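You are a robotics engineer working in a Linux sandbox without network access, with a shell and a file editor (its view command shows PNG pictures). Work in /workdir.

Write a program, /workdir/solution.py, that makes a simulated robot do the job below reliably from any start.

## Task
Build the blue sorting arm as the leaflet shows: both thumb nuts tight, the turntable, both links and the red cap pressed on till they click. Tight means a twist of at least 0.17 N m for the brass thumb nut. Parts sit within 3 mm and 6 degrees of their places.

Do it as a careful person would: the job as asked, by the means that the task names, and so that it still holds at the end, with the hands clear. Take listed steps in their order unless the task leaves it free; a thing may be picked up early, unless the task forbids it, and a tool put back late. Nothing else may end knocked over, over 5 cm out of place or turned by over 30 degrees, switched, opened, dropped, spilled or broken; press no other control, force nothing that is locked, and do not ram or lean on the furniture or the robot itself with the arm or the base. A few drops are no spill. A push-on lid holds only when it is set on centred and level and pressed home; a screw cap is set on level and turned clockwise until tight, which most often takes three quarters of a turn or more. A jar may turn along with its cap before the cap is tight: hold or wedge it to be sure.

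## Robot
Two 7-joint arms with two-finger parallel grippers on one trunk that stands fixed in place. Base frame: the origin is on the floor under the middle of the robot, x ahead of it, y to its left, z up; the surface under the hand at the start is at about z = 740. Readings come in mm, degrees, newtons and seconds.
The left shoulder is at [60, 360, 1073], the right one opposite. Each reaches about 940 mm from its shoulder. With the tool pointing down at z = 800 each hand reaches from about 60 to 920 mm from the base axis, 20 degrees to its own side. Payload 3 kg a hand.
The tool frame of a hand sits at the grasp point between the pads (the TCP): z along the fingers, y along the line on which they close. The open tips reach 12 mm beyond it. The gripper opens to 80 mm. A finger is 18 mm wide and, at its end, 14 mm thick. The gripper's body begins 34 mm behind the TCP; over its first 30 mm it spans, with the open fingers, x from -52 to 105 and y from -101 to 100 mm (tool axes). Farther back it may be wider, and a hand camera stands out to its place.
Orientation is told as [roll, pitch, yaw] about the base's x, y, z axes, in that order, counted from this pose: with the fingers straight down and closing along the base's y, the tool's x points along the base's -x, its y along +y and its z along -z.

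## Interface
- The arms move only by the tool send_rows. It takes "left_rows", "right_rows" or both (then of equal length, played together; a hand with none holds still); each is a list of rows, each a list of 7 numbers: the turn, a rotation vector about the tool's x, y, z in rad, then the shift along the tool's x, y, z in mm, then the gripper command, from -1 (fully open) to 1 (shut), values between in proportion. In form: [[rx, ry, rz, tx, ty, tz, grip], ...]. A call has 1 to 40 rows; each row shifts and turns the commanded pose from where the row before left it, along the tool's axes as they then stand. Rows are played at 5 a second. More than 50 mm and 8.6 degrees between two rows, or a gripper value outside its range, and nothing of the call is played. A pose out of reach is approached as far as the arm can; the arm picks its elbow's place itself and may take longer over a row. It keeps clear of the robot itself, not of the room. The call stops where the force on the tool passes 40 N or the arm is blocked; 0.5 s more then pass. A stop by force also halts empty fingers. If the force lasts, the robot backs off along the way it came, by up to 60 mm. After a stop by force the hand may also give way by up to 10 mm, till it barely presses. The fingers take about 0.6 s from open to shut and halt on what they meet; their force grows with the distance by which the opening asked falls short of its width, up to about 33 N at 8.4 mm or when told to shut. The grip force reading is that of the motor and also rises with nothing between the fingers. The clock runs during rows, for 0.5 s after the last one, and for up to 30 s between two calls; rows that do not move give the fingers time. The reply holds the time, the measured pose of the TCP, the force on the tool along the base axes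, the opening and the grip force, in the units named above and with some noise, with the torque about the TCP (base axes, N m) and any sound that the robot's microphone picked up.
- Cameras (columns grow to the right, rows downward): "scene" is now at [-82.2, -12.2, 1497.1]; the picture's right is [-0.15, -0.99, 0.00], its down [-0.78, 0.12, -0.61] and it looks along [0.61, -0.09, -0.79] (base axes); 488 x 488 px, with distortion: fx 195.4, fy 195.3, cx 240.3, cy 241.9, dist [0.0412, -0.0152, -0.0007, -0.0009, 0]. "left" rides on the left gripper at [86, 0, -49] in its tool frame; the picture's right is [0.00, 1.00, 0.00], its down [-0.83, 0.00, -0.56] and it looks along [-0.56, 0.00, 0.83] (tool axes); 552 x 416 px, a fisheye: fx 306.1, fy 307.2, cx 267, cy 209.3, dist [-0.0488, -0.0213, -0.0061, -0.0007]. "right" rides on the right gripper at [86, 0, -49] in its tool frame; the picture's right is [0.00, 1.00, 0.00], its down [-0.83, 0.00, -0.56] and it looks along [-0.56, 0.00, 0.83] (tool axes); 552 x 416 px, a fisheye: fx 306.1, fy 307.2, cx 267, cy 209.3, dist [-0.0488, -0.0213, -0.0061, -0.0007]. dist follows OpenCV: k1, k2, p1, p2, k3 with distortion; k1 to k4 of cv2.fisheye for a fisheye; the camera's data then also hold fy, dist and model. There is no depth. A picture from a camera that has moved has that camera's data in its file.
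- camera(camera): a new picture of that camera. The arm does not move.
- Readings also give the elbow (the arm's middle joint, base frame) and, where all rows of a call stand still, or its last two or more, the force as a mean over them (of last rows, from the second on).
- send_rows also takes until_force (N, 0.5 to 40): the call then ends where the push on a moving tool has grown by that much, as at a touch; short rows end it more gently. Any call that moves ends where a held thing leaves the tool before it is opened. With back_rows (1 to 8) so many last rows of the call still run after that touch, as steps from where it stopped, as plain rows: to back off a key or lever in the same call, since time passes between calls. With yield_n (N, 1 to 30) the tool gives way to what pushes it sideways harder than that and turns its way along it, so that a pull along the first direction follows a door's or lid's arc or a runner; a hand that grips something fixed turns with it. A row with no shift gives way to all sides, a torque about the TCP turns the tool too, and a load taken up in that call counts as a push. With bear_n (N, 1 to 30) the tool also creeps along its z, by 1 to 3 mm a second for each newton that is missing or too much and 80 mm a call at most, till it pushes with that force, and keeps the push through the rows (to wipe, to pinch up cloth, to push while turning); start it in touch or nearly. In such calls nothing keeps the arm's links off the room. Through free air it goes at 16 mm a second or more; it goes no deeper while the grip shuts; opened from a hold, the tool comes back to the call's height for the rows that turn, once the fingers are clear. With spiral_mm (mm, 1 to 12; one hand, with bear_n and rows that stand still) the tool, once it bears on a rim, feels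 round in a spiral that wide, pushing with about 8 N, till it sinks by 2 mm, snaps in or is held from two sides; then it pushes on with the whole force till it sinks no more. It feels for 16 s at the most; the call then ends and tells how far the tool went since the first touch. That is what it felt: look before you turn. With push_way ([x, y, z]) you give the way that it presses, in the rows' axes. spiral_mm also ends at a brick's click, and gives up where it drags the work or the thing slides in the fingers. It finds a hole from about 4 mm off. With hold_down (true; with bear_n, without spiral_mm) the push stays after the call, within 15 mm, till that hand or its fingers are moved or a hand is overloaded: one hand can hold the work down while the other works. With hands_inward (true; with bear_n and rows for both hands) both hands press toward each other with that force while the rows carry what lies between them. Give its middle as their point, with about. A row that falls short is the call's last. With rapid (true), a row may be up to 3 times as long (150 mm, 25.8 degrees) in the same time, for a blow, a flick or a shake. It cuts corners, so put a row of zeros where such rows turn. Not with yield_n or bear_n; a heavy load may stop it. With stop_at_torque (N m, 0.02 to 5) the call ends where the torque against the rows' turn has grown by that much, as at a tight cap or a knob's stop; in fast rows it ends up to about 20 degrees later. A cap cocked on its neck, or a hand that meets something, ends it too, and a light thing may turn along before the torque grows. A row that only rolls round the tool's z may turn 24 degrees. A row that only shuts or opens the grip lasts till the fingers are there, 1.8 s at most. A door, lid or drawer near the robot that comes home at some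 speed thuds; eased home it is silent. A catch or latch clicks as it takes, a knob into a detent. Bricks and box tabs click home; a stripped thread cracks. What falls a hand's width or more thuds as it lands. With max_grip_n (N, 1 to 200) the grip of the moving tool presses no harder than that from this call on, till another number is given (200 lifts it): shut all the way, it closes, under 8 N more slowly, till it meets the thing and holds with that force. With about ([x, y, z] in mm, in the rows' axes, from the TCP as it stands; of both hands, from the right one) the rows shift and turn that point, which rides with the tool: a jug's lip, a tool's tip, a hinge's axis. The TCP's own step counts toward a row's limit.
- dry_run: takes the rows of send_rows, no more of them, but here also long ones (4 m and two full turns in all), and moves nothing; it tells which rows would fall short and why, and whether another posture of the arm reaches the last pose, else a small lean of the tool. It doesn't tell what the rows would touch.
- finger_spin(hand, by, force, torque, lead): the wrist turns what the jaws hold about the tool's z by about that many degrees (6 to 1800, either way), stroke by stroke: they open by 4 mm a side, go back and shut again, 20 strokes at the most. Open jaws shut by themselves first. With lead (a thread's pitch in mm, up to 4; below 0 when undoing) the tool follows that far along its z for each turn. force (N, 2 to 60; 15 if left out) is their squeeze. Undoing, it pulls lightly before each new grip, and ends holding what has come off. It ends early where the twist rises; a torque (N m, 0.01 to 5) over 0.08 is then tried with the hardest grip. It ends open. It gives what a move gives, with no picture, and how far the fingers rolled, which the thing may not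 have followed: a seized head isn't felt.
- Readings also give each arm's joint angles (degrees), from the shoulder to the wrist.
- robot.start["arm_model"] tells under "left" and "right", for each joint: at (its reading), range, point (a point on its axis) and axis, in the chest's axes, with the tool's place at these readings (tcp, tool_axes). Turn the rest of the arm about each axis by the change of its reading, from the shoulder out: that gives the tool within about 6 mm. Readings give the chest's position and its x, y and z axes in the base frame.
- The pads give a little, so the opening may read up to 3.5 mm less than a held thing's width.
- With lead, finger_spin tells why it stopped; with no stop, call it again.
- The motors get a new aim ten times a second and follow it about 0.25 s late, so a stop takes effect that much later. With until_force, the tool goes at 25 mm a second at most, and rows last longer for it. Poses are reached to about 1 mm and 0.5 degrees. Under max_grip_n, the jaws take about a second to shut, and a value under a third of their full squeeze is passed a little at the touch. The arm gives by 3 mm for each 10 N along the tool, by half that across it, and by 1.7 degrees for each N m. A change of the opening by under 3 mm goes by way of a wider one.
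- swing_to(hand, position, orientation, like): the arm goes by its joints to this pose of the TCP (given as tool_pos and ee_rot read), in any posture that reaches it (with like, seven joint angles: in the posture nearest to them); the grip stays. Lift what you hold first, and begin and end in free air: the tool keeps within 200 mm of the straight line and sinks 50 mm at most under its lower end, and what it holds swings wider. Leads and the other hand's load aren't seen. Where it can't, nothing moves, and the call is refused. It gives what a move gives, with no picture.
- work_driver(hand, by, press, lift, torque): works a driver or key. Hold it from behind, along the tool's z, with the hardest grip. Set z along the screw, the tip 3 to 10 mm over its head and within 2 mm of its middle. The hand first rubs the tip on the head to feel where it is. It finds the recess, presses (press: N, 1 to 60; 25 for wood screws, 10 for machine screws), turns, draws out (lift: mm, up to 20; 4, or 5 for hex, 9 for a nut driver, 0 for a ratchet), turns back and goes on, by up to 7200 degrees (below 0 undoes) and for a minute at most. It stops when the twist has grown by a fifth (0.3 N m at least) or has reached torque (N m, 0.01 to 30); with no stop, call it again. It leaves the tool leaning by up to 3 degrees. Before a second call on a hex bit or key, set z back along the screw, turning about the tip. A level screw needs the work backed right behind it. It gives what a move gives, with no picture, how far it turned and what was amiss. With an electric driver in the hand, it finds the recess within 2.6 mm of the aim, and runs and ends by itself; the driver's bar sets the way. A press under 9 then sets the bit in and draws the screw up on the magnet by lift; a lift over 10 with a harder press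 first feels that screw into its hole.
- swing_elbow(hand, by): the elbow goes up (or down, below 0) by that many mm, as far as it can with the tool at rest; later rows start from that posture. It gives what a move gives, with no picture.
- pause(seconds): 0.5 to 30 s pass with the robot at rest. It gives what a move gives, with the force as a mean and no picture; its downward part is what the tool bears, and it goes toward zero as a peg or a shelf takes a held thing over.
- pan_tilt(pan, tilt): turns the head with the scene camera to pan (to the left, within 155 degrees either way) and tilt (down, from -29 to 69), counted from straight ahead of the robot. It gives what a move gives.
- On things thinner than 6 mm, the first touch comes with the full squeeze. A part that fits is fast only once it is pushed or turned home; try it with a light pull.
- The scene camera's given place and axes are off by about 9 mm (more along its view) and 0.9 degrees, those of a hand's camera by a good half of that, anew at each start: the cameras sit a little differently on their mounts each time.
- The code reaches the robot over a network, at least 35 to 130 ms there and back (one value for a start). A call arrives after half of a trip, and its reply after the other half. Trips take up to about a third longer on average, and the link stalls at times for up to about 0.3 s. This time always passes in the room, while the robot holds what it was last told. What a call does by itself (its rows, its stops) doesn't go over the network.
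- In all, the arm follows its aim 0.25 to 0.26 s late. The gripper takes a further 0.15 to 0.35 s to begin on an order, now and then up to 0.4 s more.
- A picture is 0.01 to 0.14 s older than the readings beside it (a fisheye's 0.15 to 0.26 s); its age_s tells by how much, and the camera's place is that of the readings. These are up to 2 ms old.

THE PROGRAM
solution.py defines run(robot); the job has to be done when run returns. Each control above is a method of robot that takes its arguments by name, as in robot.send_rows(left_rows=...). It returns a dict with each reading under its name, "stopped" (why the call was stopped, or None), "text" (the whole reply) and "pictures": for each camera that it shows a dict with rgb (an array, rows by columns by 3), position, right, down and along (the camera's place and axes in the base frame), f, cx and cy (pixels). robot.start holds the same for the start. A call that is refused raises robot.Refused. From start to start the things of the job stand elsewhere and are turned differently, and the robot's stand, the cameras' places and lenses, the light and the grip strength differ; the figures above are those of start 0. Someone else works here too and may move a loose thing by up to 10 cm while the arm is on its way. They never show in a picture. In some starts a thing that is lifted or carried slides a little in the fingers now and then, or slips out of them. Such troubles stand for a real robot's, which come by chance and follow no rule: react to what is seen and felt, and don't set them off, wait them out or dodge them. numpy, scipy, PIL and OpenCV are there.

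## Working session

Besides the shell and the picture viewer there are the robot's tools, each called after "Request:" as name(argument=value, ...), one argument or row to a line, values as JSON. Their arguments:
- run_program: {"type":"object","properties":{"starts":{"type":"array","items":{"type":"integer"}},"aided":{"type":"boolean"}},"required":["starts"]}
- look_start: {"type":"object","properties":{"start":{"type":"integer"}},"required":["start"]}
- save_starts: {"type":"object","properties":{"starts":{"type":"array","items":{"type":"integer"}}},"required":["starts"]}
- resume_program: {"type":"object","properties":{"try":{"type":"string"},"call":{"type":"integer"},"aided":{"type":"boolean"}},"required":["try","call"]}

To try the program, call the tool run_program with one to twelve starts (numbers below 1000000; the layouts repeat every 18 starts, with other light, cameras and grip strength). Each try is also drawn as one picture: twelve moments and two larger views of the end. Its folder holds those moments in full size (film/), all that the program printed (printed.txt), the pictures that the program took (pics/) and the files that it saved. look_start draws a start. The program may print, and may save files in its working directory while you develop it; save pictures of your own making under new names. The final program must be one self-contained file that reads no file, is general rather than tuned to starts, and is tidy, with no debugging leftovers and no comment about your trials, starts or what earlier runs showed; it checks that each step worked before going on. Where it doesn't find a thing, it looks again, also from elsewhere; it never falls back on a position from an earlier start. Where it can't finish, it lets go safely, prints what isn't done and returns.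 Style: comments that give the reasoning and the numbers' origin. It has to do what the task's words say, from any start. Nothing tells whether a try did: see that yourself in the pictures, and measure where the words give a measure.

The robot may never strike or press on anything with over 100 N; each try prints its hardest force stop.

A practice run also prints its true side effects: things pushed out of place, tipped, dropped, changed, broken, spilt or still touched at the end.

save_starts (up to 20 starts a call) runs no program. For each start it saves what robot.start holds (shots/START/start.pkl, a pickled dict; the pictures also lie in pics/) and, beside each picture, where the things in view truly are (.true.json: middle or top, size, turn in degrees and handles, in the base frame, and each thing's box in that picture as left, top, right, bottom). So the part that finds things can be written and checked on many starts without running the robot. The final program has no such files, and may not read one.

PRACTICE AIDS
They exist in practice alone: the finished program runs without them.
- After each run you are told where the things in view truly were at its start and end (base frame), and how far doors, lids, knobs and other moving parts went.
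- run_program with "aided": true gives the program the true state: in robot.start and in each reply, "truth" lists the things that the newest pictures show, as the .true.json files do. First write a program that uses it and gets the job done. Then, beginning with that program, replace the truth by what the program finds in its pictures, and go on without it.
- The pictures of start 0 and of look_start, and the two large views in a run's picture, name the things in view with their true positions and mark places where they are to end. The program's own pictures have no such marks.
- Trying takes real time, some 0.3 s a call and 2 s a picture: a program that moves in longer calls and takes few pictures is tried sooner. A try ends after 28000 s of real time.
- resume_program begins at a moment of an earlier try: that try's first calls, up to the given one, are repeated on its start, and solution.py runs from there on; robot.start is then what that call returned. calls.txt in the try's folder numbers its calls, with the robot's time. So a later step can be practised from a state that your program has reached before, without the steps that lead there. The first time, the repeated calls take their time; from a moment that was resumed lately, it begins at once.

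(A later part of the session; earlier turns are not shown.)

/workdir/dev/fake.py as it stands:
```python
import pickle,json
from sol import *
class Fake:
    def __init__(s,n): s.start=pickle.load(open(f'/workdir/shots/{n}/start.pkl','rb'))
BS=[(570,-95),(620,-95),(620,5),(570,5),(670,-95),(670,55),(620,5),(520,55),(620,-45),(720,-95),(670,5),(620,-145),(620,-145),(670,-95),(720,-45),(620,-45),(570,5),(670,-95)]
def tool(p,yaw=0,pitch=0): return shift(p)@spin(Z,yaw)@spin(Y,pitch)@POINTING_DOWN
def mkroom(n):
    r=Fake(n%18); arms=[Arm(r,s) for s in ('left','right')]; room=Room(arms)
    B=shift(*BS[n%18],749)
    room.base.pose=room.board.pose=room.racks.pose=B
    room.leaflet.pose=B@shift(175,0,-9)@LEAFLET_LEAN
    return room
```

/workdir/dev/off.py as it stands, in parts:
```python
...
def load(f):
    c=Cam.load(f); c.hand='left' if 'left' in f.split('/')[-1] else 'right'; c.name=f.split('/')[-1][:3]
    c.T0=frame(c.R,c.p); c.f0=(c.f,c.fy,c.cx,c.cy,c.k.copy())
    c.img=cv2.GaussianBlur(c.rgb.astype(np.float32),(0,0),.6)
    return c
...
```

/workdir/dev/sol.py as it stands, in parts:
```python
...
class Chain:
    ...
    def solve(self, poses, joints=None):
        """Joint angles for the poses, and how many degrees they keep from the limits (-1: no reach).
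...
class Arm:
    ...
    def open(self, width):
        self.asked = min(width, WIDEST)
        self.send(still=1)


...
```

View /workdir/v/a.png

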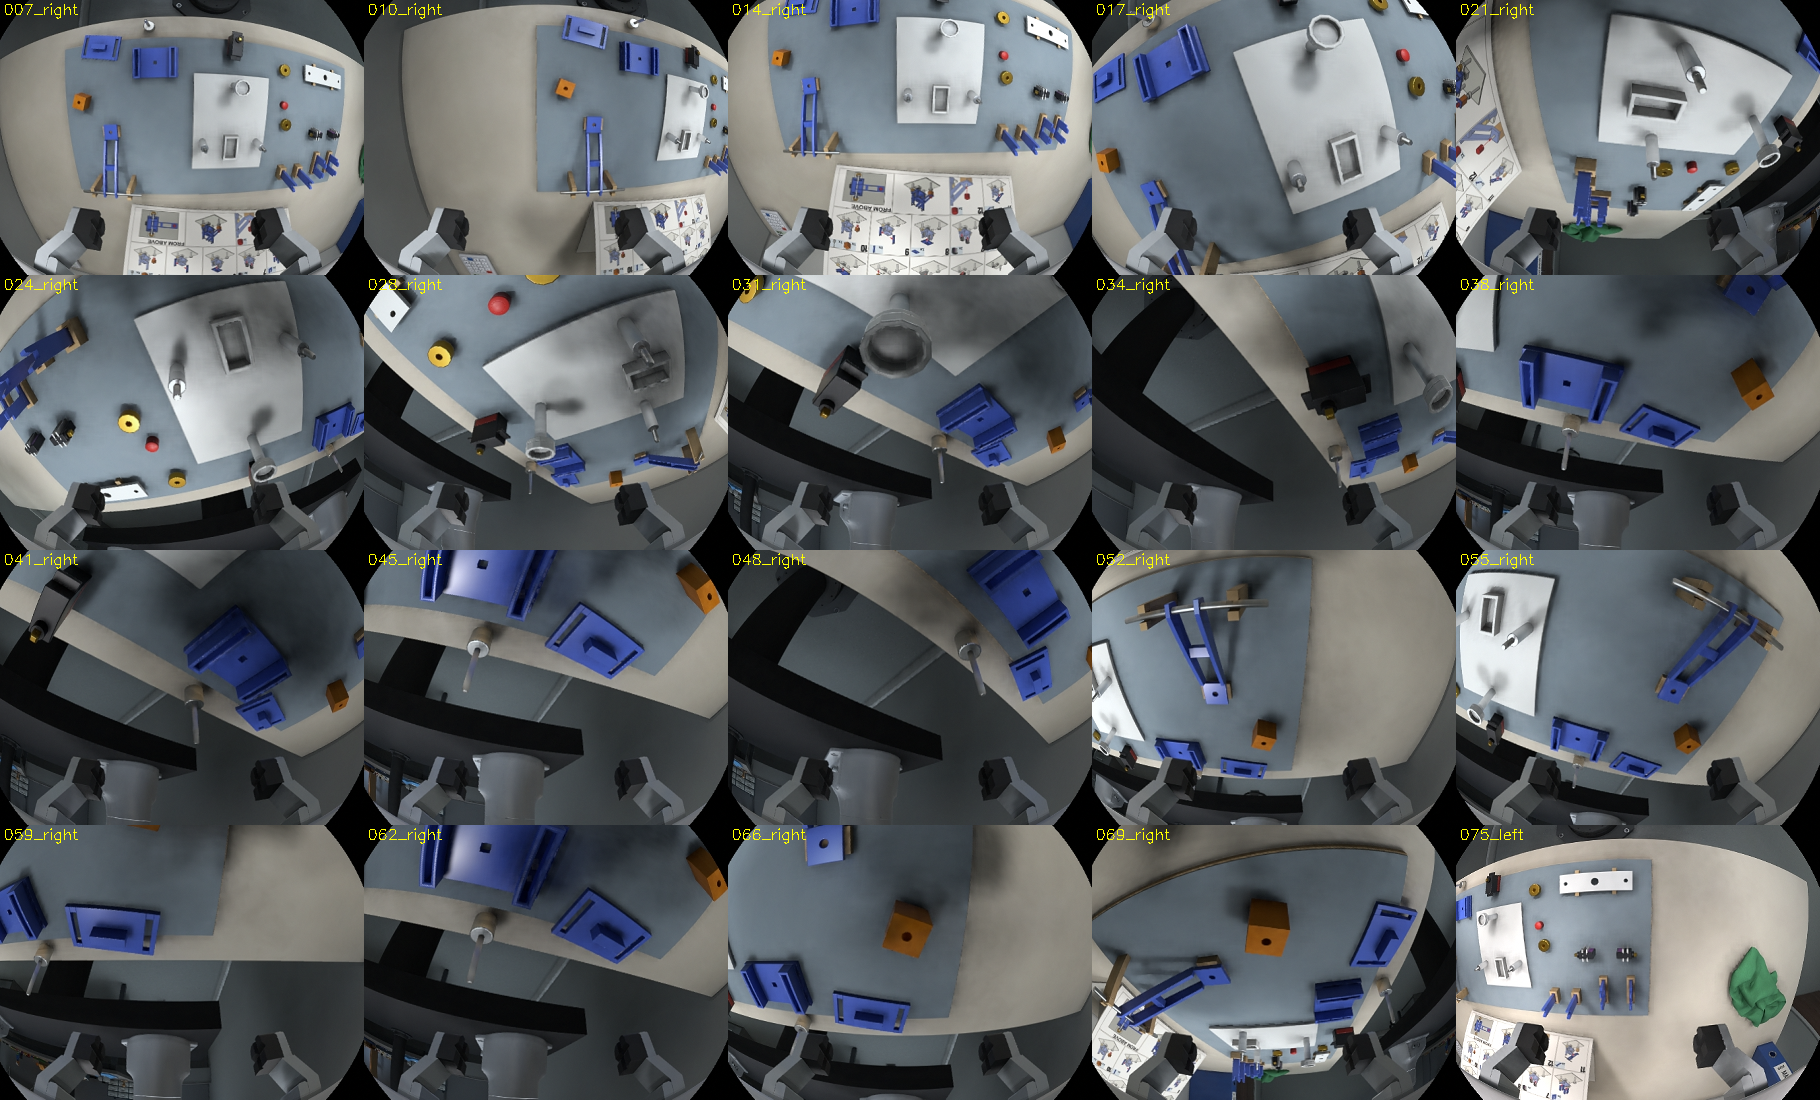

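Request:
run_program(
  starts=[36,38,40,41,43,46,47,48,52,53],
  aided=true,
)

```text
start 36: the program ran to its end; ended at 129 s after 127 calls; force stops 0; side effects: none; picture: runs/017_start36/film.png
truly, at the start (base frame, mm): large servo middle [349.0, -84.0, 764.0], turned -28.0 degrees; white clamp plate middle [415.0, 140.0, 759.0], turned -90.0 degrees; blue side plate middle [630.0, 205.0, 778.0], turned -90.0 degrees; small servo middle [550.0, 198.0, 763.0], turned -180.0 degrees; blue side plate middle [630.0, 150.0, 778.0], turned -90.0 degrees; small servo middle [550.0, 117.0, 763.0], turned 0.0 degrees; blue bridge middle [400.0, -414.0, 757.0], turned 109.0 degrees; round electromagnet middle [609.0, -260.0, 780.0], turned -106.0 degrees; wooden magnet head middle [504.0, -244.0, 764.0], turned -39.0 degrees; blue forearm middle [522.0, -361.0, 761.0], turned 87.0 degrees; brass thumb nut middle [548.0, 287.0, 747.0], turned 15.0 degrees; brass thumb nut middle [410.0, -122.0, 756.0], turned 180.0 degrees; blue turntable middle [390.0, -296.0, 759.0], turned -8.0 degrees; blue forked link middle [645.0, 90.0, 791.0], turned -180.0 degrees; blue forked link middle [645.0, 40.0, 791.0], turned 0.0 degrees; red end cap middle [664.0, -156.0, 756.0], turned 36.0 degrees
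truly, at the end (base frame, mm): large servo middle [349.0, -84.0, 764.0], turned -28.0 degrees; white clamp plate middle [415.0, 140.0, 759.0], turned -90.0 degrees; blue side plate middle [630.0, 205.0, 778.0], turned -90.0 degrees; small servo middle [550.0, 198.0, 763.0], turned -180.0 degrees; blue side plate middle [630.0, 150.0, 778.0], turned -90.0 degrees; small servo middle [550.0, 117.0, 763.0], turned 0.0 degrees; blue bridge middle [400.0, -414.0, 757.0], turned 109.0 degrees; round electromagnet middle [609.0, -260.0, 780.0], turned -106.0 degrees; wooden magnet head middle [504.0, -244.0, 764.0], turned -39.0 degrees; blue forearm middle [522.0, -361.0, 761.0], turned 87.0 degrees; brass thumb nut middle [548.0, 287.0, 747.0], turned 15.0 degrees; brass thumb nut middle [410.0, -122.0, 756.0], turned 180.0 degrees; blue turntable middle [390.0, -296.0, 759.0], turned -8.0 degrees; blue forked link middle [645.0, 90.0, 791.0], turned -180.0 degrees; blue forked link middle [645.0, 40.0, 791.0], turned 0.0 degrees; red end cap middle [664.0, -156.0, 756.0], turned 36.0 degrees
done 40 128.5

start 38: the program ran to its end; ended at 129 s after 127 calls; force stops 0; side effects: none; picture: runs/017_start38/film.png
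truly, at the start (base frame, mm): large servo middle [522.0, -126.0, 773.0], turned 90.0 degrees; white clamp plate middle [465.0, 240.0, 759.0], turned -90.0 degrees; blue side plate middle [680.0, 305.0, 778.0], turned -90.0 degrees; small servo middle [600.0, 298.0, 763.0], turned 180.0 degrees; blue side plate middle [680.0, 250.0, 778.0], turned -90.0 degrees; small servo middle [600.0, 217.0, 763.0], turned 0.0 degrees; blue bridge middle [510.0, -329.0, 757.0], turned 90.0 degrees; round electromagnet middle [391.0, -273.0, 772.0], turned -121.0 degrees; wooden magnet head middle [431.0, -349.0, 760.0], turned -144.0 degrees; blue forearm middle [651.0, -230.0, 786.0], turned -90.0 degrees; brass thumb nut middle [539.0, 195.0, 756.0], turned -167.0 degrees; brass thumb nut middle [421.0, 45.0, 756.0], turned -177.0 degrees; blue turntable middle [446.0, -31.0, 759.0], turned -94.0 degrees; blue forked link middle [695.0, 190.0, 791.0], turned 180.0 degrees; blue forked link middle [695.0, 140.0, 791.0], turned 0.0 degrees; red end cap middle [442.0, -187.0, 756.0], turned -17.0 degrees
truly, at the end (base frame, mm): large servo middle [522.0, -126.0, 773.0], turned 90.0 degrees; white clamp plate middle [465.0, 240.0, 759.0], turned -90.0 degrees; blue side plate middle [680.0, 305.0, 778.0], turned -90.0 degrees; small servo middle [600.0, 298.0, 763.0], turned 180.0 degrees; blue side plate middle [680.0, 250.0, 778.0], turned -90.0 degrees; small servo middle [600.0, 217.0, 763.0], turned 0.0 degrees; blue bridge middle [510.0, -329.0, 757.0], turned 90.0 degrees; round electromagnet middle [391.0, -273.0, 772.0], turned -121.0 degrees; wooden magnet head middle [431.0, -349.0, 760.0], turned -144.0 degrees; blue forearm middle [651.0, -230.0, 786.0],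 turned -90.0 degrees; brass thumb nut middle [539.0, 195.0, 756.0], turned -167.0 degrees; brass thumb nut middle [421.0, 45.0, 756.0], turned -177.0 degrees; blue turntable middle [446.0, -31.0, 759.0], turned -94.0 degrees; blue forked link middle [695.0, 190.0, 791.0], turned 180.0 degrees; blue forked link middle [695.0, 140.0, 791.0], turned 0.0 degrees; red end cap middle [442.0, -187.0, 756.0], turned -17.0 degrees
done 40 129.3

start 40: the program ran to its end; ended at 127 s after 127 calls; force stops 0; side effects: none; picture: runs/017_start40/film.png
truly, at the start (base frame, mm): large servo middle [541.0, 15.0, 773.0], turned -66.0 degrees; white clamp plate middle [515.0, 140.0, 759.0], turned -90.0 degrees; blue side plate middle [730.0, 205.0, 778.0], turned -90.0 degrees; small servo middle [650.0, 198.0, 763.0], turned -180.0 degrees; blue side plate middle [730.0, 150.0, 778.0], turned -90.0 degrees; small servo middle [650.0, 118.0, 763.0], turned 0.0 degrees; blue bridge middle [472.0, -439.0, 757.0], turned 80.0 degrees; round electromagnet middle [678.0, 35.0, 780.0], turned -64.0 degrees; wooden magnet head middle [660.0, -220.0, 764.0], turned -90.0 degrees; blue forearm middle [669.0, -441.0, 761.0], turned -162.0 degrees; brass thumb nut middle [456.0, 136.0, 747.0], turned -84.0 degrees; brass thumb nut middle [462.0, -70.0, 751.0], turned 46.0 degrees; blue turntable middle [534.0, -278.0, 759.0], turned 165.0 degrees; blue forked link middle [745.0, 90.0, 791.0], turned -180.0 degrees; blue forked link middle [745.0, 40.0, 791.0], turned 0.0 degrees; red end cap middle [611.0, 32.0, 756.0], turned 65.0 degrees
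truly, at the end (base frame, mm): large servo middle [541.0, 15.0, 773.0], turned -66.0 degrees; white clamp plate middle [515.0, 140.0, 759.0], turned -90.0 degrees; blue side plate middle [730.0, 205.0, 778.0], turned -90.0 degrees; small servo middle [650.0, 198.0, 763.0], turned -180.0 degrees; blue side plate middle [730.0, 150.0, 778.0], turned -90.0 degrees; small servo middle [650.0, 118.0, 763.0], turned 0.0 degrees; blue bridge middle [472.0, -439.0, 757.0], turned 80.0 degrees; round electromagnet middle [678.0, 35.0, 780.0], turned -64.0 degrees; wooden magnet head middle [660.0, -220.0, 764.0], turned -90.0 degrees; blue forearm middle [669.0, -441.0, 761.0], turned -162.0 degrees; brass thumb nut middle [456.0, 136.0, 747.0], turned -84.0 degrees; brass thumb nut middle [462.0, -70.0, 751.0], turned 46.0 degrees; blue turntable middle [534.0, -278.0, 759.0], turned 165.0 degrees; blue forked link middle [745.0, 90.0, 791.0], turned -180.0 degrees; blue forked link middle [745.0, 40.0, 791.0], turned 0.0 degrees; red end cap middle [611.0, 32.0, 756.0], turned 65.0 degrees
done 40 127.0

start 41: the program ran to its end; ended at 60 s after 62 calls; force stops 0; side effects: none; picture: runs/017_start41/film.png
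truly, at the start (base frame, mm): large servo middle [432.0, 178.0, 750.0], turned -4.0 degrees; white clamp plate middle [515.0, 290.0, 759.0], turned -90.0 degrees; blue side plate middle [730.0, 355.0, 778.0], turned -90.0 degrees; small servo middle [650.0, 348.0, 763.0], turned -180.0 degrees; blue side plate middle [730.0, 300.0, 778.0], turned -90.0 degrees; small servo middle [650.0, 268.0, 763.0], turned 0.0 degrees; blue bridge middle [472.0, -218.0, 757.0], turned 132.0 degrees; round electromagnet middle [607.0, -278.0, 780.0], turned -2.0 degrees; wooden magnet head middle [576.0, -198.0, 764.0], turned 134.0 degrees; blue forearm middle [701.0, -180.0, 786.0], turned -90.0 degrees; brass thumb nut middle [671.0, 183.0, 756.0], turned -160.0 degrees; brass thumb nut middle [733.0, 411.0, 747.0], turned 114.0 degrees; blue turntable middle [520.0, -90.0, 759.0], turned -90.0 degrees; blue forked link middle [745.0, 240.0, 791.0], turned -180.0 degrees; blue forked link middle [745.0, 190.0, 791.0], turned 0.0 degrees; red end cap middle [572.0, -249.0, 756.0], turned -68.0 degrees
truly, at the end (base frame, mm): large servo middle [432.0, 178.0, 750.0], turned -4.0 degrees; white clamp plate middle [515.0, 290.0, 759.0], turned -90.0 degrees; blue side plate middle [730.0, 355.0, 778.0], turned -90.0 degrees; small servo middle [650.0, 348.0, 763.0], turned -180.0 degrees; blue side plate middle [730.0, 300.0, 778.0], turned -90.0 degrees; small servo middle [650.0, 268.0, 763.0], turned 0.0 degrees; blue bridge middle [472.0, -218.0, 757.0], turned 132.0 degrees; round electromagnet middle [607.0, -278.0, 780.0], turned -2.0 degrees; wooden magnet head middle [576.0, -198.0, 764.0], turned 134.0 degrees; blue forearm middle [701.0, -180.0, 786.0], turned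 -90.0 degrees; brass thumb nut middle [671.0, 183.0, 756.0], turned -160.0 degrees; brass thumb nut middle [733.0, 411.0, 747.0], turned 114.0 degrees; blue turntable middle [520.0, -90.0, 759.0], turned -90.0 degrees; blue forked link middle [745.0, 240.0, 791.0], turned -180.0 degrees; blue forked link middle [745.0, 190.0, 791.0], turned 0.0 degrees; red end cap middle [572.0, -249.0, 756.0], turned -68.0 degrees
done 19 60.0

start 43: the program ran to its end; ended at 63 s after 56 calls; force stops 0; side effects: none; picture: runs/017_start43/film.png
truly, at the start (base frame, mm): large servo middle [454.0, 436.0, 750.0], turned 32.0 degrees; white clamp plate middle [365.0, 290.0, 759.0], turned -90.0 degrees; blue side plate middle [580.0, 355.0, 778.0], turned -90.0 degrees; small servo middle [500.0, 348.0, 763.0], turned 180.0 degrees; blue side plate middle [580.0, 300.0, 778.0], turned -90.0 degrees; small servo middle [500.0, 267.0, 763.0], turned 0.0 degrees; blue bridge middle [394.0, -258.0, 757.0], turned -96.0 degrees; round electromagnet middle [646.0, -110.0, 780.0], turned 135.0 degrees; wooden magnet head middle [326.0, 165.0, 764.0], turned -76.0 degrees; blue forearm middle [551.0, -180.0, 786.0], turned -90.0 degrees; brass thumb nut middle [309.0, 315.0, 749.0], turned -6.0 degrees; brass thumb nut middle [307.0, 101.0, 752.0], turned -88.0 degrees; blue turntable middle [324.0, -164.0, 759.0], turned -175.0 degrees; blue forked link middle [595.0, 240.0, 791.0], turned 180.0 degrees; blue forked link middle [595.0, 190.0, 791.0], turned 0.0 degrees; red end cap middle [307.0, -246.0, 747.0], turned 61.0 degrees
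truly, at the end (base frame, mm): large servo middle [454.0, 436.0, 750.0], turned 32.0 degrees; white clamp plate middle [365.0, 290.0, 759.0], turned -90.0 degrees; blue side plate middle [580.0, 355.0, 778.0], turned -90.0 degrees; small servo middle [500.0, 348.0, 763.0], turned 180.0 degrees; blue side plate middle [580.0, 300.0, 778.0], turned -90.0 degrees; small servo middle [500.0, 267.0, 763.0], turned 0.0 degrees; blue bridge middle [394.0, -258.0, 757.0], turned -96.0 degrees; round electromagnet middle [646.0, -110.0, 780.0], turned 135.0 degrees; wooden magnet head middle [326.0, 165.0, 764.0], turned -76.0 degrees; blue forearm middle [551.0, -180.0, 786.0], turned -90.0 degrees; brass thumb nut middle [309.0, 315.0, 749.0], turned -6.0 degrees; brass thumb nut middle [307.0, 101.0, 752.0], turned -88.0 degrees; blue turntable middle [324.0, -164.0, 759.0], turned -175.0 degrees; blue forked link middle [595.0, 240.0, 791.0], turned 180.0 degrees; blue forked link middle [595.0, 190.0, 791.0], turned 0.0 degrees; red end cap middle [307.0, -246.0, 747.0], turned 61.0 degrees
done 17 63.3

start 46: the program ran to its end; ended at 143 s after 128 calls; force stops 0; side effects: none; picture: runs/017_start46/film.png
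truly, at the start (base frame, mm): large servo middle [667.0, -113.0, 773.0], turned 42.0 degrees; white clamp plate middle [515.0, 240.0, 759.0], turned -90.0 degrees; blue side plate middle [730.0, 305.0, 778.0], turned -90.0 degrees; small servo middle [650.0, 298.0, 763.0], turned -180.0 degrees; blue side plate middle [730.0, 250.0, 778.0], turned -90.0 degrees; small servo middle [650.0, 218.0, 763.0], turned 0.0 degrees; blue bridge middle [503.0, -260.0, 757.0], turned 28.0 degrees; round electromagnet middle [459.0, -339.0, 772.0], turned -81.0 degrees; wooden magnet head middle [452.0, -166.0, 759.0], turned -126.0 degrees; blue forearm middle [701.0, -230.0, 786.0], turned -90.0 degrees; brass thumb nut middle [461.0, 160.0, 749.0], turned 145.0 degrees; brass thumb nut middle [574.0, 412.0, 747.0], turned -28.0 degrees; blue turntable middle [520.0, -140.0, 759.0], turned -90.0 degrees; blue forked link middle [745.0, 190.0, 791.0], turned -180.0 degrees; blue forked link middle [745.0, 140.0, 791.0], turned 0.0 degrees; red end cap middle [823.0, -173.0, 747.0], turned 60.0 degrees
truly, at the end (base frame, mm): large servo middle [667.0, -113.0, 773.0], turned 42.0 degrees; white clamp plate middle [515.0, 240.0, 759.0], turned -90.0 degrees; blue side plate middle [730.0, 305.0, 778.0], turned -90.0 degrees; small servo middle [650.0, 298.0, 763.0], turned -180.0 degrees; blue side plate middle [730.0, 250.0, 778.0], turned -90.0 degrees; small servo middle [650.0, 218.0, 763.0], turned 0.0 degrees; blue bridge middle [503.0, -260.0, 757.0], turned 28.0 degrees; round electromagnet middle [459.0, -339.0, 772.0], turned -81.0 degrees; wooden magnet head middle [452.0, -166.0, 759.0], turned -126.0 degrees; blue forearm middle [701.0, -230.0, 786.0],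 turned -90.0 degrees; brass thumb nut middle [461.0, 160.0, 749.0], turned 145.0 degrees; brass thumb nut middle [574.0, 412.0, 747.0], turned -28.0 degrees; blue turntable middle [520.0, -140.0, 759.0], turned -90.0 degrees; blue forked link middle [745.0, 190.0, 791.0], turned -180.0 degrees; blue forked link middle [745.0, 140.0, 791.0], turned 0.0 degrees; red end cap middle [823.0, -173.0, 747.0], turned 60.0 degrees
done 40 143.0

start 47: the program ran to its end; ended at 123 s after 127 calls; force stops 0; side effects: none; picture: runs/017_start47/film.png
truly, at the start (base frame, mm): large servo middle [533.0, 212.0, 769.0], turned -34.0 degrees; white clamp plate middle [465.0, 90.0, 759.0], turned -90.0 degrees; blue side plate middle [680.0, 155.0, 778.0], turned -90.0 degrees; small servo middle [600.0, 148.0, 763.0], turned -180.0 degrees; blue side plate middle [680.0, 100.0, 778.0], turned -90.0 degrees; small servo middle [600.0, 67.0, 763.0], turned 0.0 degrees; blue bridge middle [429.0, -351.0, 757.0], turned 144.0 degrees; round electromagnet middle [421.0, -107.0, 780.0], turned 5.0 degrees; wooden magnet head middle [535.0, -434.0, 764.0], turned -102.0 degrees; blue forearm middle [651.0, -380.0, 786.0], turned -90.0 degrees; brass thumb nut middle [559.0, 114.0, 756.0], turned -54.0 degrees; brass thumb nut middle [394.0, -41.0, 747.0], turned -105.0 degrees; blue turntable middle [430.0, -212.0, 759.0], turned 111.0 degrees; blue forked link middle [695.0, 40.0, 791.0], turned -180.0 degrees; blue forked link middle [695.0, -10.0, 791.0], turned 0.0 degrees; red end cap middle [671.0, -474.0, 756.0], turned -135.0 degrees
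truly, at the end (base frame, mm): large servo middle [533.0, 212.0, 769.0], turned -34.0 degrees; white clamp plate middle [465.0, 90.0, 759.0], turned -90.0 degrees; blue side plate middle [680.0, 155.0, 778.0], turned -90.0 degrees; small servo middle [600.0, 148.0, 763.0], turned -180.0 degrees; blue side plate middle [680.0, 100.0, 778.0], turned -90.0 degrees; small servo middle [600.0, 67.0, 763.0], turned 0.0 degrees; blue bridge middle [429.0, -351.0, 757.0], turned 144.0 degrees; round electromagnet middle [421.0, -107.0, 780.0], turned 5.0 degrees; wooden magnet head middle [535.0, -434.0, 764.0], turned -102.0 degrees; blue forearm middle [651.0, -380.0, 786.0], turned -90.0 degrees; brass thumb nut middle [559.0, 114.0, 756.0], turned -54.0 degrees; brass thumb nut middle [394.0, -41.0, 747.0], turned -105.0 degrees; blue turntable middle [430.0, -212.0, 759.0], turned 111.0 degrees; blue forked link middle [695.0, 40.0, 791.0], turned -180.0 degrees; blue forked link middle [695.0, -10.0, 791.0], turned 0.0 degrees; red end cap middle [671.0, -474.0, 756.0], turned -135.0 degrees
done 40 123.4

start 48: the program ran to its end; ended at 143 s after 127 calls; force stops 0; side effects: none; picture: runs/017_start48/film.png
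truly, at the start (base frame, mm): large servo middle [472.0, -17.0, 773.0], turned 125.0 degrees; white clamp plate middle [465.0, 90.0, 759.0], turned -90.0 degrees; blue side plate middle [680.0, 155.0, 778.0], turned -90.0 degrees; small servo middle [600.0, 148.0, 763.0], turned -180.0 degrees; blue side plate middle [680.0, 100.0, 778.0], turned -90.0 degrees; small servo middle [600.0, 67.0, 763.0], turned 0.0 degrees; blue bridge middle [488.0, -495.0, 756.0], turned 85.0 degrees; round electromagnet middle [402.0, -203.0, 772.0], turned 77.0 degrees; wooden magnet head middle [565.0, -477.0, 764.0], turned -139.0 degrees; blue forearm middle [651.0, -380.0, 786.0], turned -90.0 degrees; brass thumb nut middle [576.0, 9.0, 756.0], turned 68.0 degrees; brass thumb nut middle [410.0, -134.0, 749.0], turned -117.0 degrees; blue turntable middle [530.0, -319.0, 759.0], turned 72.0 degrees; blue forked link middle [695.0, 40.0, 791.0], turned -180.0 degrees; blue forked link middle [695.0, -10.0, 791.0], turned 0.0 degrees; red end cap middle [391.0, -299.0, 747.0], turned -125.0 degrees
truly, at the end (base frame, mm): large servo middle [472.0, -17.0, 773.0], turned 125.0 degrees; white clamp plate middle [465.0, 90.0, 759.0], turned -90.0 degrees; blue side plate middle [680.0, 155.0, 778.0], turned -90.0 degrees; small servo middle [600.0, 148.0, 763.0], turned -180.0 degrees; blue side plate middle [680.0, 100.0, 778.0], turned -90.0 degrees; small servo middle [600.0, 67.0, 763.0], turned 0.0 degrees; blue bridge middle [488.0, -495.0, 756.0], turned 85.0 degrees; round electromagnet middle [402.0, -203.0, 772.0], turned 77.0 degrees; wooden magnet head middle [565.0, -477.0, 764.0], turned -139.0 degrees; blue forearm middle [651.0, -380.0, 786.0], turned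 -90.0 degrees; brass thumb nut middle [576.0, 9.0, 756.0], turned 68.0 degrees; brass thumb nut middle [410.0, -134.0, 749.0], turned -117.0 degrees; blue turntable middle [530.0, -319.0, 759.0], turned 72.0 degrees; blue forked link middle [695.0, 40.0, 791.0], turned -180.0 degrees; blue forked link middle [695.0, -10.0, 791.0], turned 0.0 degrees; red end cap middle [391.0, -299.0, 747.0], turned -125.0 degrees
done 40 142.9

start 52: the program ran to its end; ended at 128 s after 127 calls; force stops 0; side effects: none; picture: runs/017_start52/film.png
truly, at the start (base frame, mm): large servo middle [433.0, 391.0, 764.0], turned 27.0 degrees; white clamp plate middle [415.0, 240.0, 759.0], turned -90.0 degrees; blue side plate middle [630.0, 305.0, 778.0], turned -90.0 degrees; small servo middle [550.0, 298.0, 763.0], turned 180.0 degrees; blue side plate middle [630.0, 250.0, 778.0], turned -90.0 degrees; small servo middle [550.0, 217.0, 763.0], turned 0.0 degrees; blue bridge middle [469.0, -334.0, 757.0], turned -9.0 degrees; round electromagnet middle [355.0, 16.0, 772.0], turned -112.0 degrees; wooden magnet head middle [574.0, -136.0, 764.0], turned 96.0 degrees; blue forearm middle [601.0, -230.0, 786.0], turned -90.0 degrees; brass thumb nut middle [556.0, 353.0, 751.0], turned 163.0 degrees; brass thumb nut middle [487.0, 163.0, 756.0], turned 25.0 degrees; blue turntable middle [376.0, -137.0, 759.0], turned -93.0 degrees; blue forked link middle [645.0, 190.0, 791.0], turned 180.0 degrees; blue forked link middle [645.0, 140.0, 791.0], turned 0.0 degrees; red end cap middle [357.0, 142.0, 748.0], turned -85.0 degrees
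truly, at the end (base frame, mm): large servo middle [433.0, 391.0, 764.0], turned 27.0 degrees; white clamp plate middle [415.0, 240.0, 759.0], turned -90.0 degrees; blue side plate middle [630.0, 305.0, 778.0], turned -90.0 degrees; small servo middle [550.0, 298.0, 763.0], turned 180.0 degrees; blue side plate middle [630.0, 250.0, 778.0], turned -90.0 degrees; small servo middle [550.0, 217.0, 763.0], turned 0.0 degrees; blue bridge middle [469.0, -334.0, 757.0], turned -9.0 degrees; round electromagnet middle [355.0, 16.0, 772.0], turned -112.0 degrees; wooden magnet head middle [574.0, -136.0, 764.0], turned 96.0 degrees; blue forearm middle [601.0, -230.0, 786.0], turned -90.0 degrees; brass thumb nut middle [556.0, 353.0, 751.0], turned 163.0 degrees; brass thumb nut middle [487.0, 163.0, 756.0], turned 25.0 degrees; blue turntable middle [376.0, -137.0, 759.0], turned -93.0 degrees; blue forked link middle [645.0, 190.0, 791.0], turned 180.0 degrees; blue forked link middle [645.0, 140.0, 791.0], turned 0.0 degrees; red end cap middle [357.0, 142.0, 748.0], turned -85.0 degrees
done 40 127.5

start 53: the program ran to its end; ended at 125 s after 127 calls; force stops 0; side effects: none; picture: runs/017_start53/film.png
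truly, at the start (base frame, mm): large servo middle [449.0, 174.0, 764.0], turned -162.0 degrees; white clamp plate middle [515.0, 140.0, 759.0], turned -90.0 degrees; blue side plate middle [730.0, 205.0, 778.0], turned -90.0 degrees; small servo middle [650.0, 198.0, 763.0], turned 180.0 degrees; blue side plate middle [730.0, 150.0, 778.0], turned -90.0 degrees; small servo middle [650.0, 117.0, 763.0], turned 0.0 degrees; blue bridge middle [572.0, -399.0, 757.0], turned 107.0 degrees; round electromagnet middle [498.0, -429.0, 780.0], turned 85.0 degrees; wooden magnet head middle [584.0, 16.0, 764.0], turned 3.0 degrees; blue forearm middle [701.0, -330.0, 786.0], turned -90.0 degrees; brass thumb nut middle [447.0, -91.0, 747.0], turned 141.0 degrees; brass thumb nut middle [511.0, -87.0, 756.0], turned -20.0 degrees; blue turntable middle [464.0, -243.0, 758.0], turned -89.0 degrees; blue forked link middle [745.0, 90.0, 791.0], turned 180.0 degrees; blue forked link middle [745.0, 40.0, 791.0], turned 0.0 degrees; red end cap middle [725.0, -220.0, 756.0], turned -90.0 degrees
truly, at the end (base frame, mm): large servo middle [449.0, 174.0, 764.0], turned -162.0 degrees; white clamp plate middle [515.0, 140.0, 759.0], turned -90.0 degrees; blue side plate middle [730.0, 205.0, 778.0], turned -90.0 degrees; small servo middle [650.0, 198.0, 763.0], turned 180.0 degrees; blue side plate middle [730.0, 150.0, 778.0], turned -90.0 degrees; small servo middle [650.0, 117.0, 763.0], turned 0.0 degrees; blue bridge middle [572.0, -399.0, 757.0], turned 107.0 degrees; round electromagnet middle [498.0, -429.0, 780.0], turned 85.0 degrees; wooden magnet head middle [584.0, 16.0, 764.0], turned 3.0 degrees; blue forearm middle [701.0, -330.0, 786.0], turned -90.0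 degrees; brass thumb nut middle [447.0, -91.0, 747.0], turned 141.0 degrees; brass thumb nut middle [511.0, -87.0, 756.0], turned -20.0 degrees; blue turntable middle [464.0, -243.0, 758.0], turned -89.0 degrees; blue forked link middle [745.0, 90.0, 791.0], turned 180.0 degrees; blue forked link middle [745.0, 40.0, 791.0], turned 0.0 degrees; red end cap middle [725.0, -220.0, 756.0], turned -90.0 degrees
done 40 124.7
```

```bash
cd /workdir/dev; grep -h -E "TROUBLE|no way|None" ../runs/017*/log.txt; tail -3 ../runs/017_start41/log.txt ../runs/017_start43/log.txt; tail -4 ../runs/017_start41/calls.txt | cut -c1-300; python3 - <<'E'
import pickle,numpy as np,glob
S=pickle.load(open('../runs/017_start41/shots.pkl','rb'))
print([s['call'] for s in S], sorted(glob.glob('../runs/017_start41/pics/*right.png'))[:4])
print(S[0]['pic'].keys(), S[0]['truth'][0] if isinstance(S[0]['truth'],list) else S[0]['truth'].keys())
E
```

```text
[  60.0] TROUBLE the right hand was stopped on its way (out of reach)
[  63.3] TROUBLE the right hand was stopped on its way (out of reach)
59 57.1 s send_rows
60 57.1 s camera
61 57.2 s dry_run
62 60.0 s send_rows
[6, 9, 12, 15, 18, 21, 24, 27, 30, 33, 36, 39, 42, 45, 48, 51, 54, 57, 60] ['../runs/017_start41/pics/000_right.png', '../runs/017_start41/pics/006_right.png', '../runs/017_start41/pics/010_right.png', '../runs/017_start41/pics/013_right.png']
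dict_keys(['position', 'right', 'down', 'along', 'f', 'cx', 'cy', 'fy', 'dist', 'model', 'age_s']) {'name': 'large servo', 'centre': [432.0, 178.0, 750.0], 'size': [20.0, 54.0, 48.0], 'yaw': -4.0, 'tilt': 90, 'foot_top_z': [740.0, 760.0]}tail: option used in invalid context -- 3
```

```bash
cd /workdir/dev && for s in 41 43; do tail -n 3 ../runs/017_start$s/log.txt; cat ../runs/017_start$s/calls.txt | tail -n 3; done; ls ../runs/017_start41/pics | grep png | tr '\n' ' '; python3 - <<'E'
from fake import *
import pickle
for s in (41,43):
    S=pickle.load(open(f'../runs/017_start{s}/shots.pkl','rb'))
    room=mkroom(s); L,R=room.arms
    t=S[-1]['tool']; print(np.round(t,2)); q,sp=R.chain.solve(t[None]); print(np.degrees(q).round(),sp)
    print(np.degrees(R.chain.middle-R.chain.span),np.degrees(R.chain.middle+R.chain.span))
E
```

```text
[  55.1] round electromagnet right ([653.2, -252.1, 873.4], [180.0, 0.2, 140.0])
[  57.1] round electromagnet right ([606.2, -333.8, 871.9], [-179.9, 0.1, 160.2])
[  60.0] TROUBLE the right hand was stopped on its way (out of reach)
60 57.1 s camera
61 57.2 s dry_run
62 60.0 s send_rows
[  53.1] blue bridge right ([409.8, -311.7, 855.4], [-179.8, 18.0, 0.2])
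[  56.5] blue bridge right ([390.1, -200.1, 856.1], [180.0, 17.9, 20.0])
[  63.3] TROUBLE the right hand was stopped on its way (out of reach)
54 56.6 s camera
55 56.7 s dry_run
56 63.3 s send_rows
000_left.png 000_right.png 000_scene.png 006_right.png 010_right.png 013_right.png 016_right.png 020_right.png 023_right.png 027_right.png 030_right.png 034_right.png 037_right.png 040_right.png 044_right.png 048_right.png 051_right.png 055_right.png 058_right.png 061_right.png 065_right.png 068_right.png [[-9.400e-01  3.400e-01  0.000e+00  6.062e+02]
 [ 3.400e-01  9.400e-01 -0.000e+00 -3.338e+02]
 [-0.000e+00 -0.000e+00 -1.000e+00  8.719e+02]
 [ 0.000e+00  0.000e+00  0.000e+00  1.000e+00]]
[[  1.  18.   2. 128.  -1.  34.  23.]] [45.89138743]
[-164.  -99. -164.    6. -164.  -33. -209.] [164.  99. 164. 174. 164. 179. 119.]
[[ 8.900e-01  3.400e-01 -2.900e-01  3.901e+02]
 [ 3.300e-01 -9.400e-01 -1.100e-01 -2.001e+02]
 [-3.100e-01 -0.000e+00 -9.500e-01  8.561e+02]
 [ 0.000e+00  0.000e+00  0.000e+00  1.000e+00]]
[[  25.    3.    0.  150.    2.   45. -177.]] [23.91452475]
[-164.  -99. -164.    6. -164.  -33. -209.] [164.  99. 164. 174. 164. 179. 119.]
```

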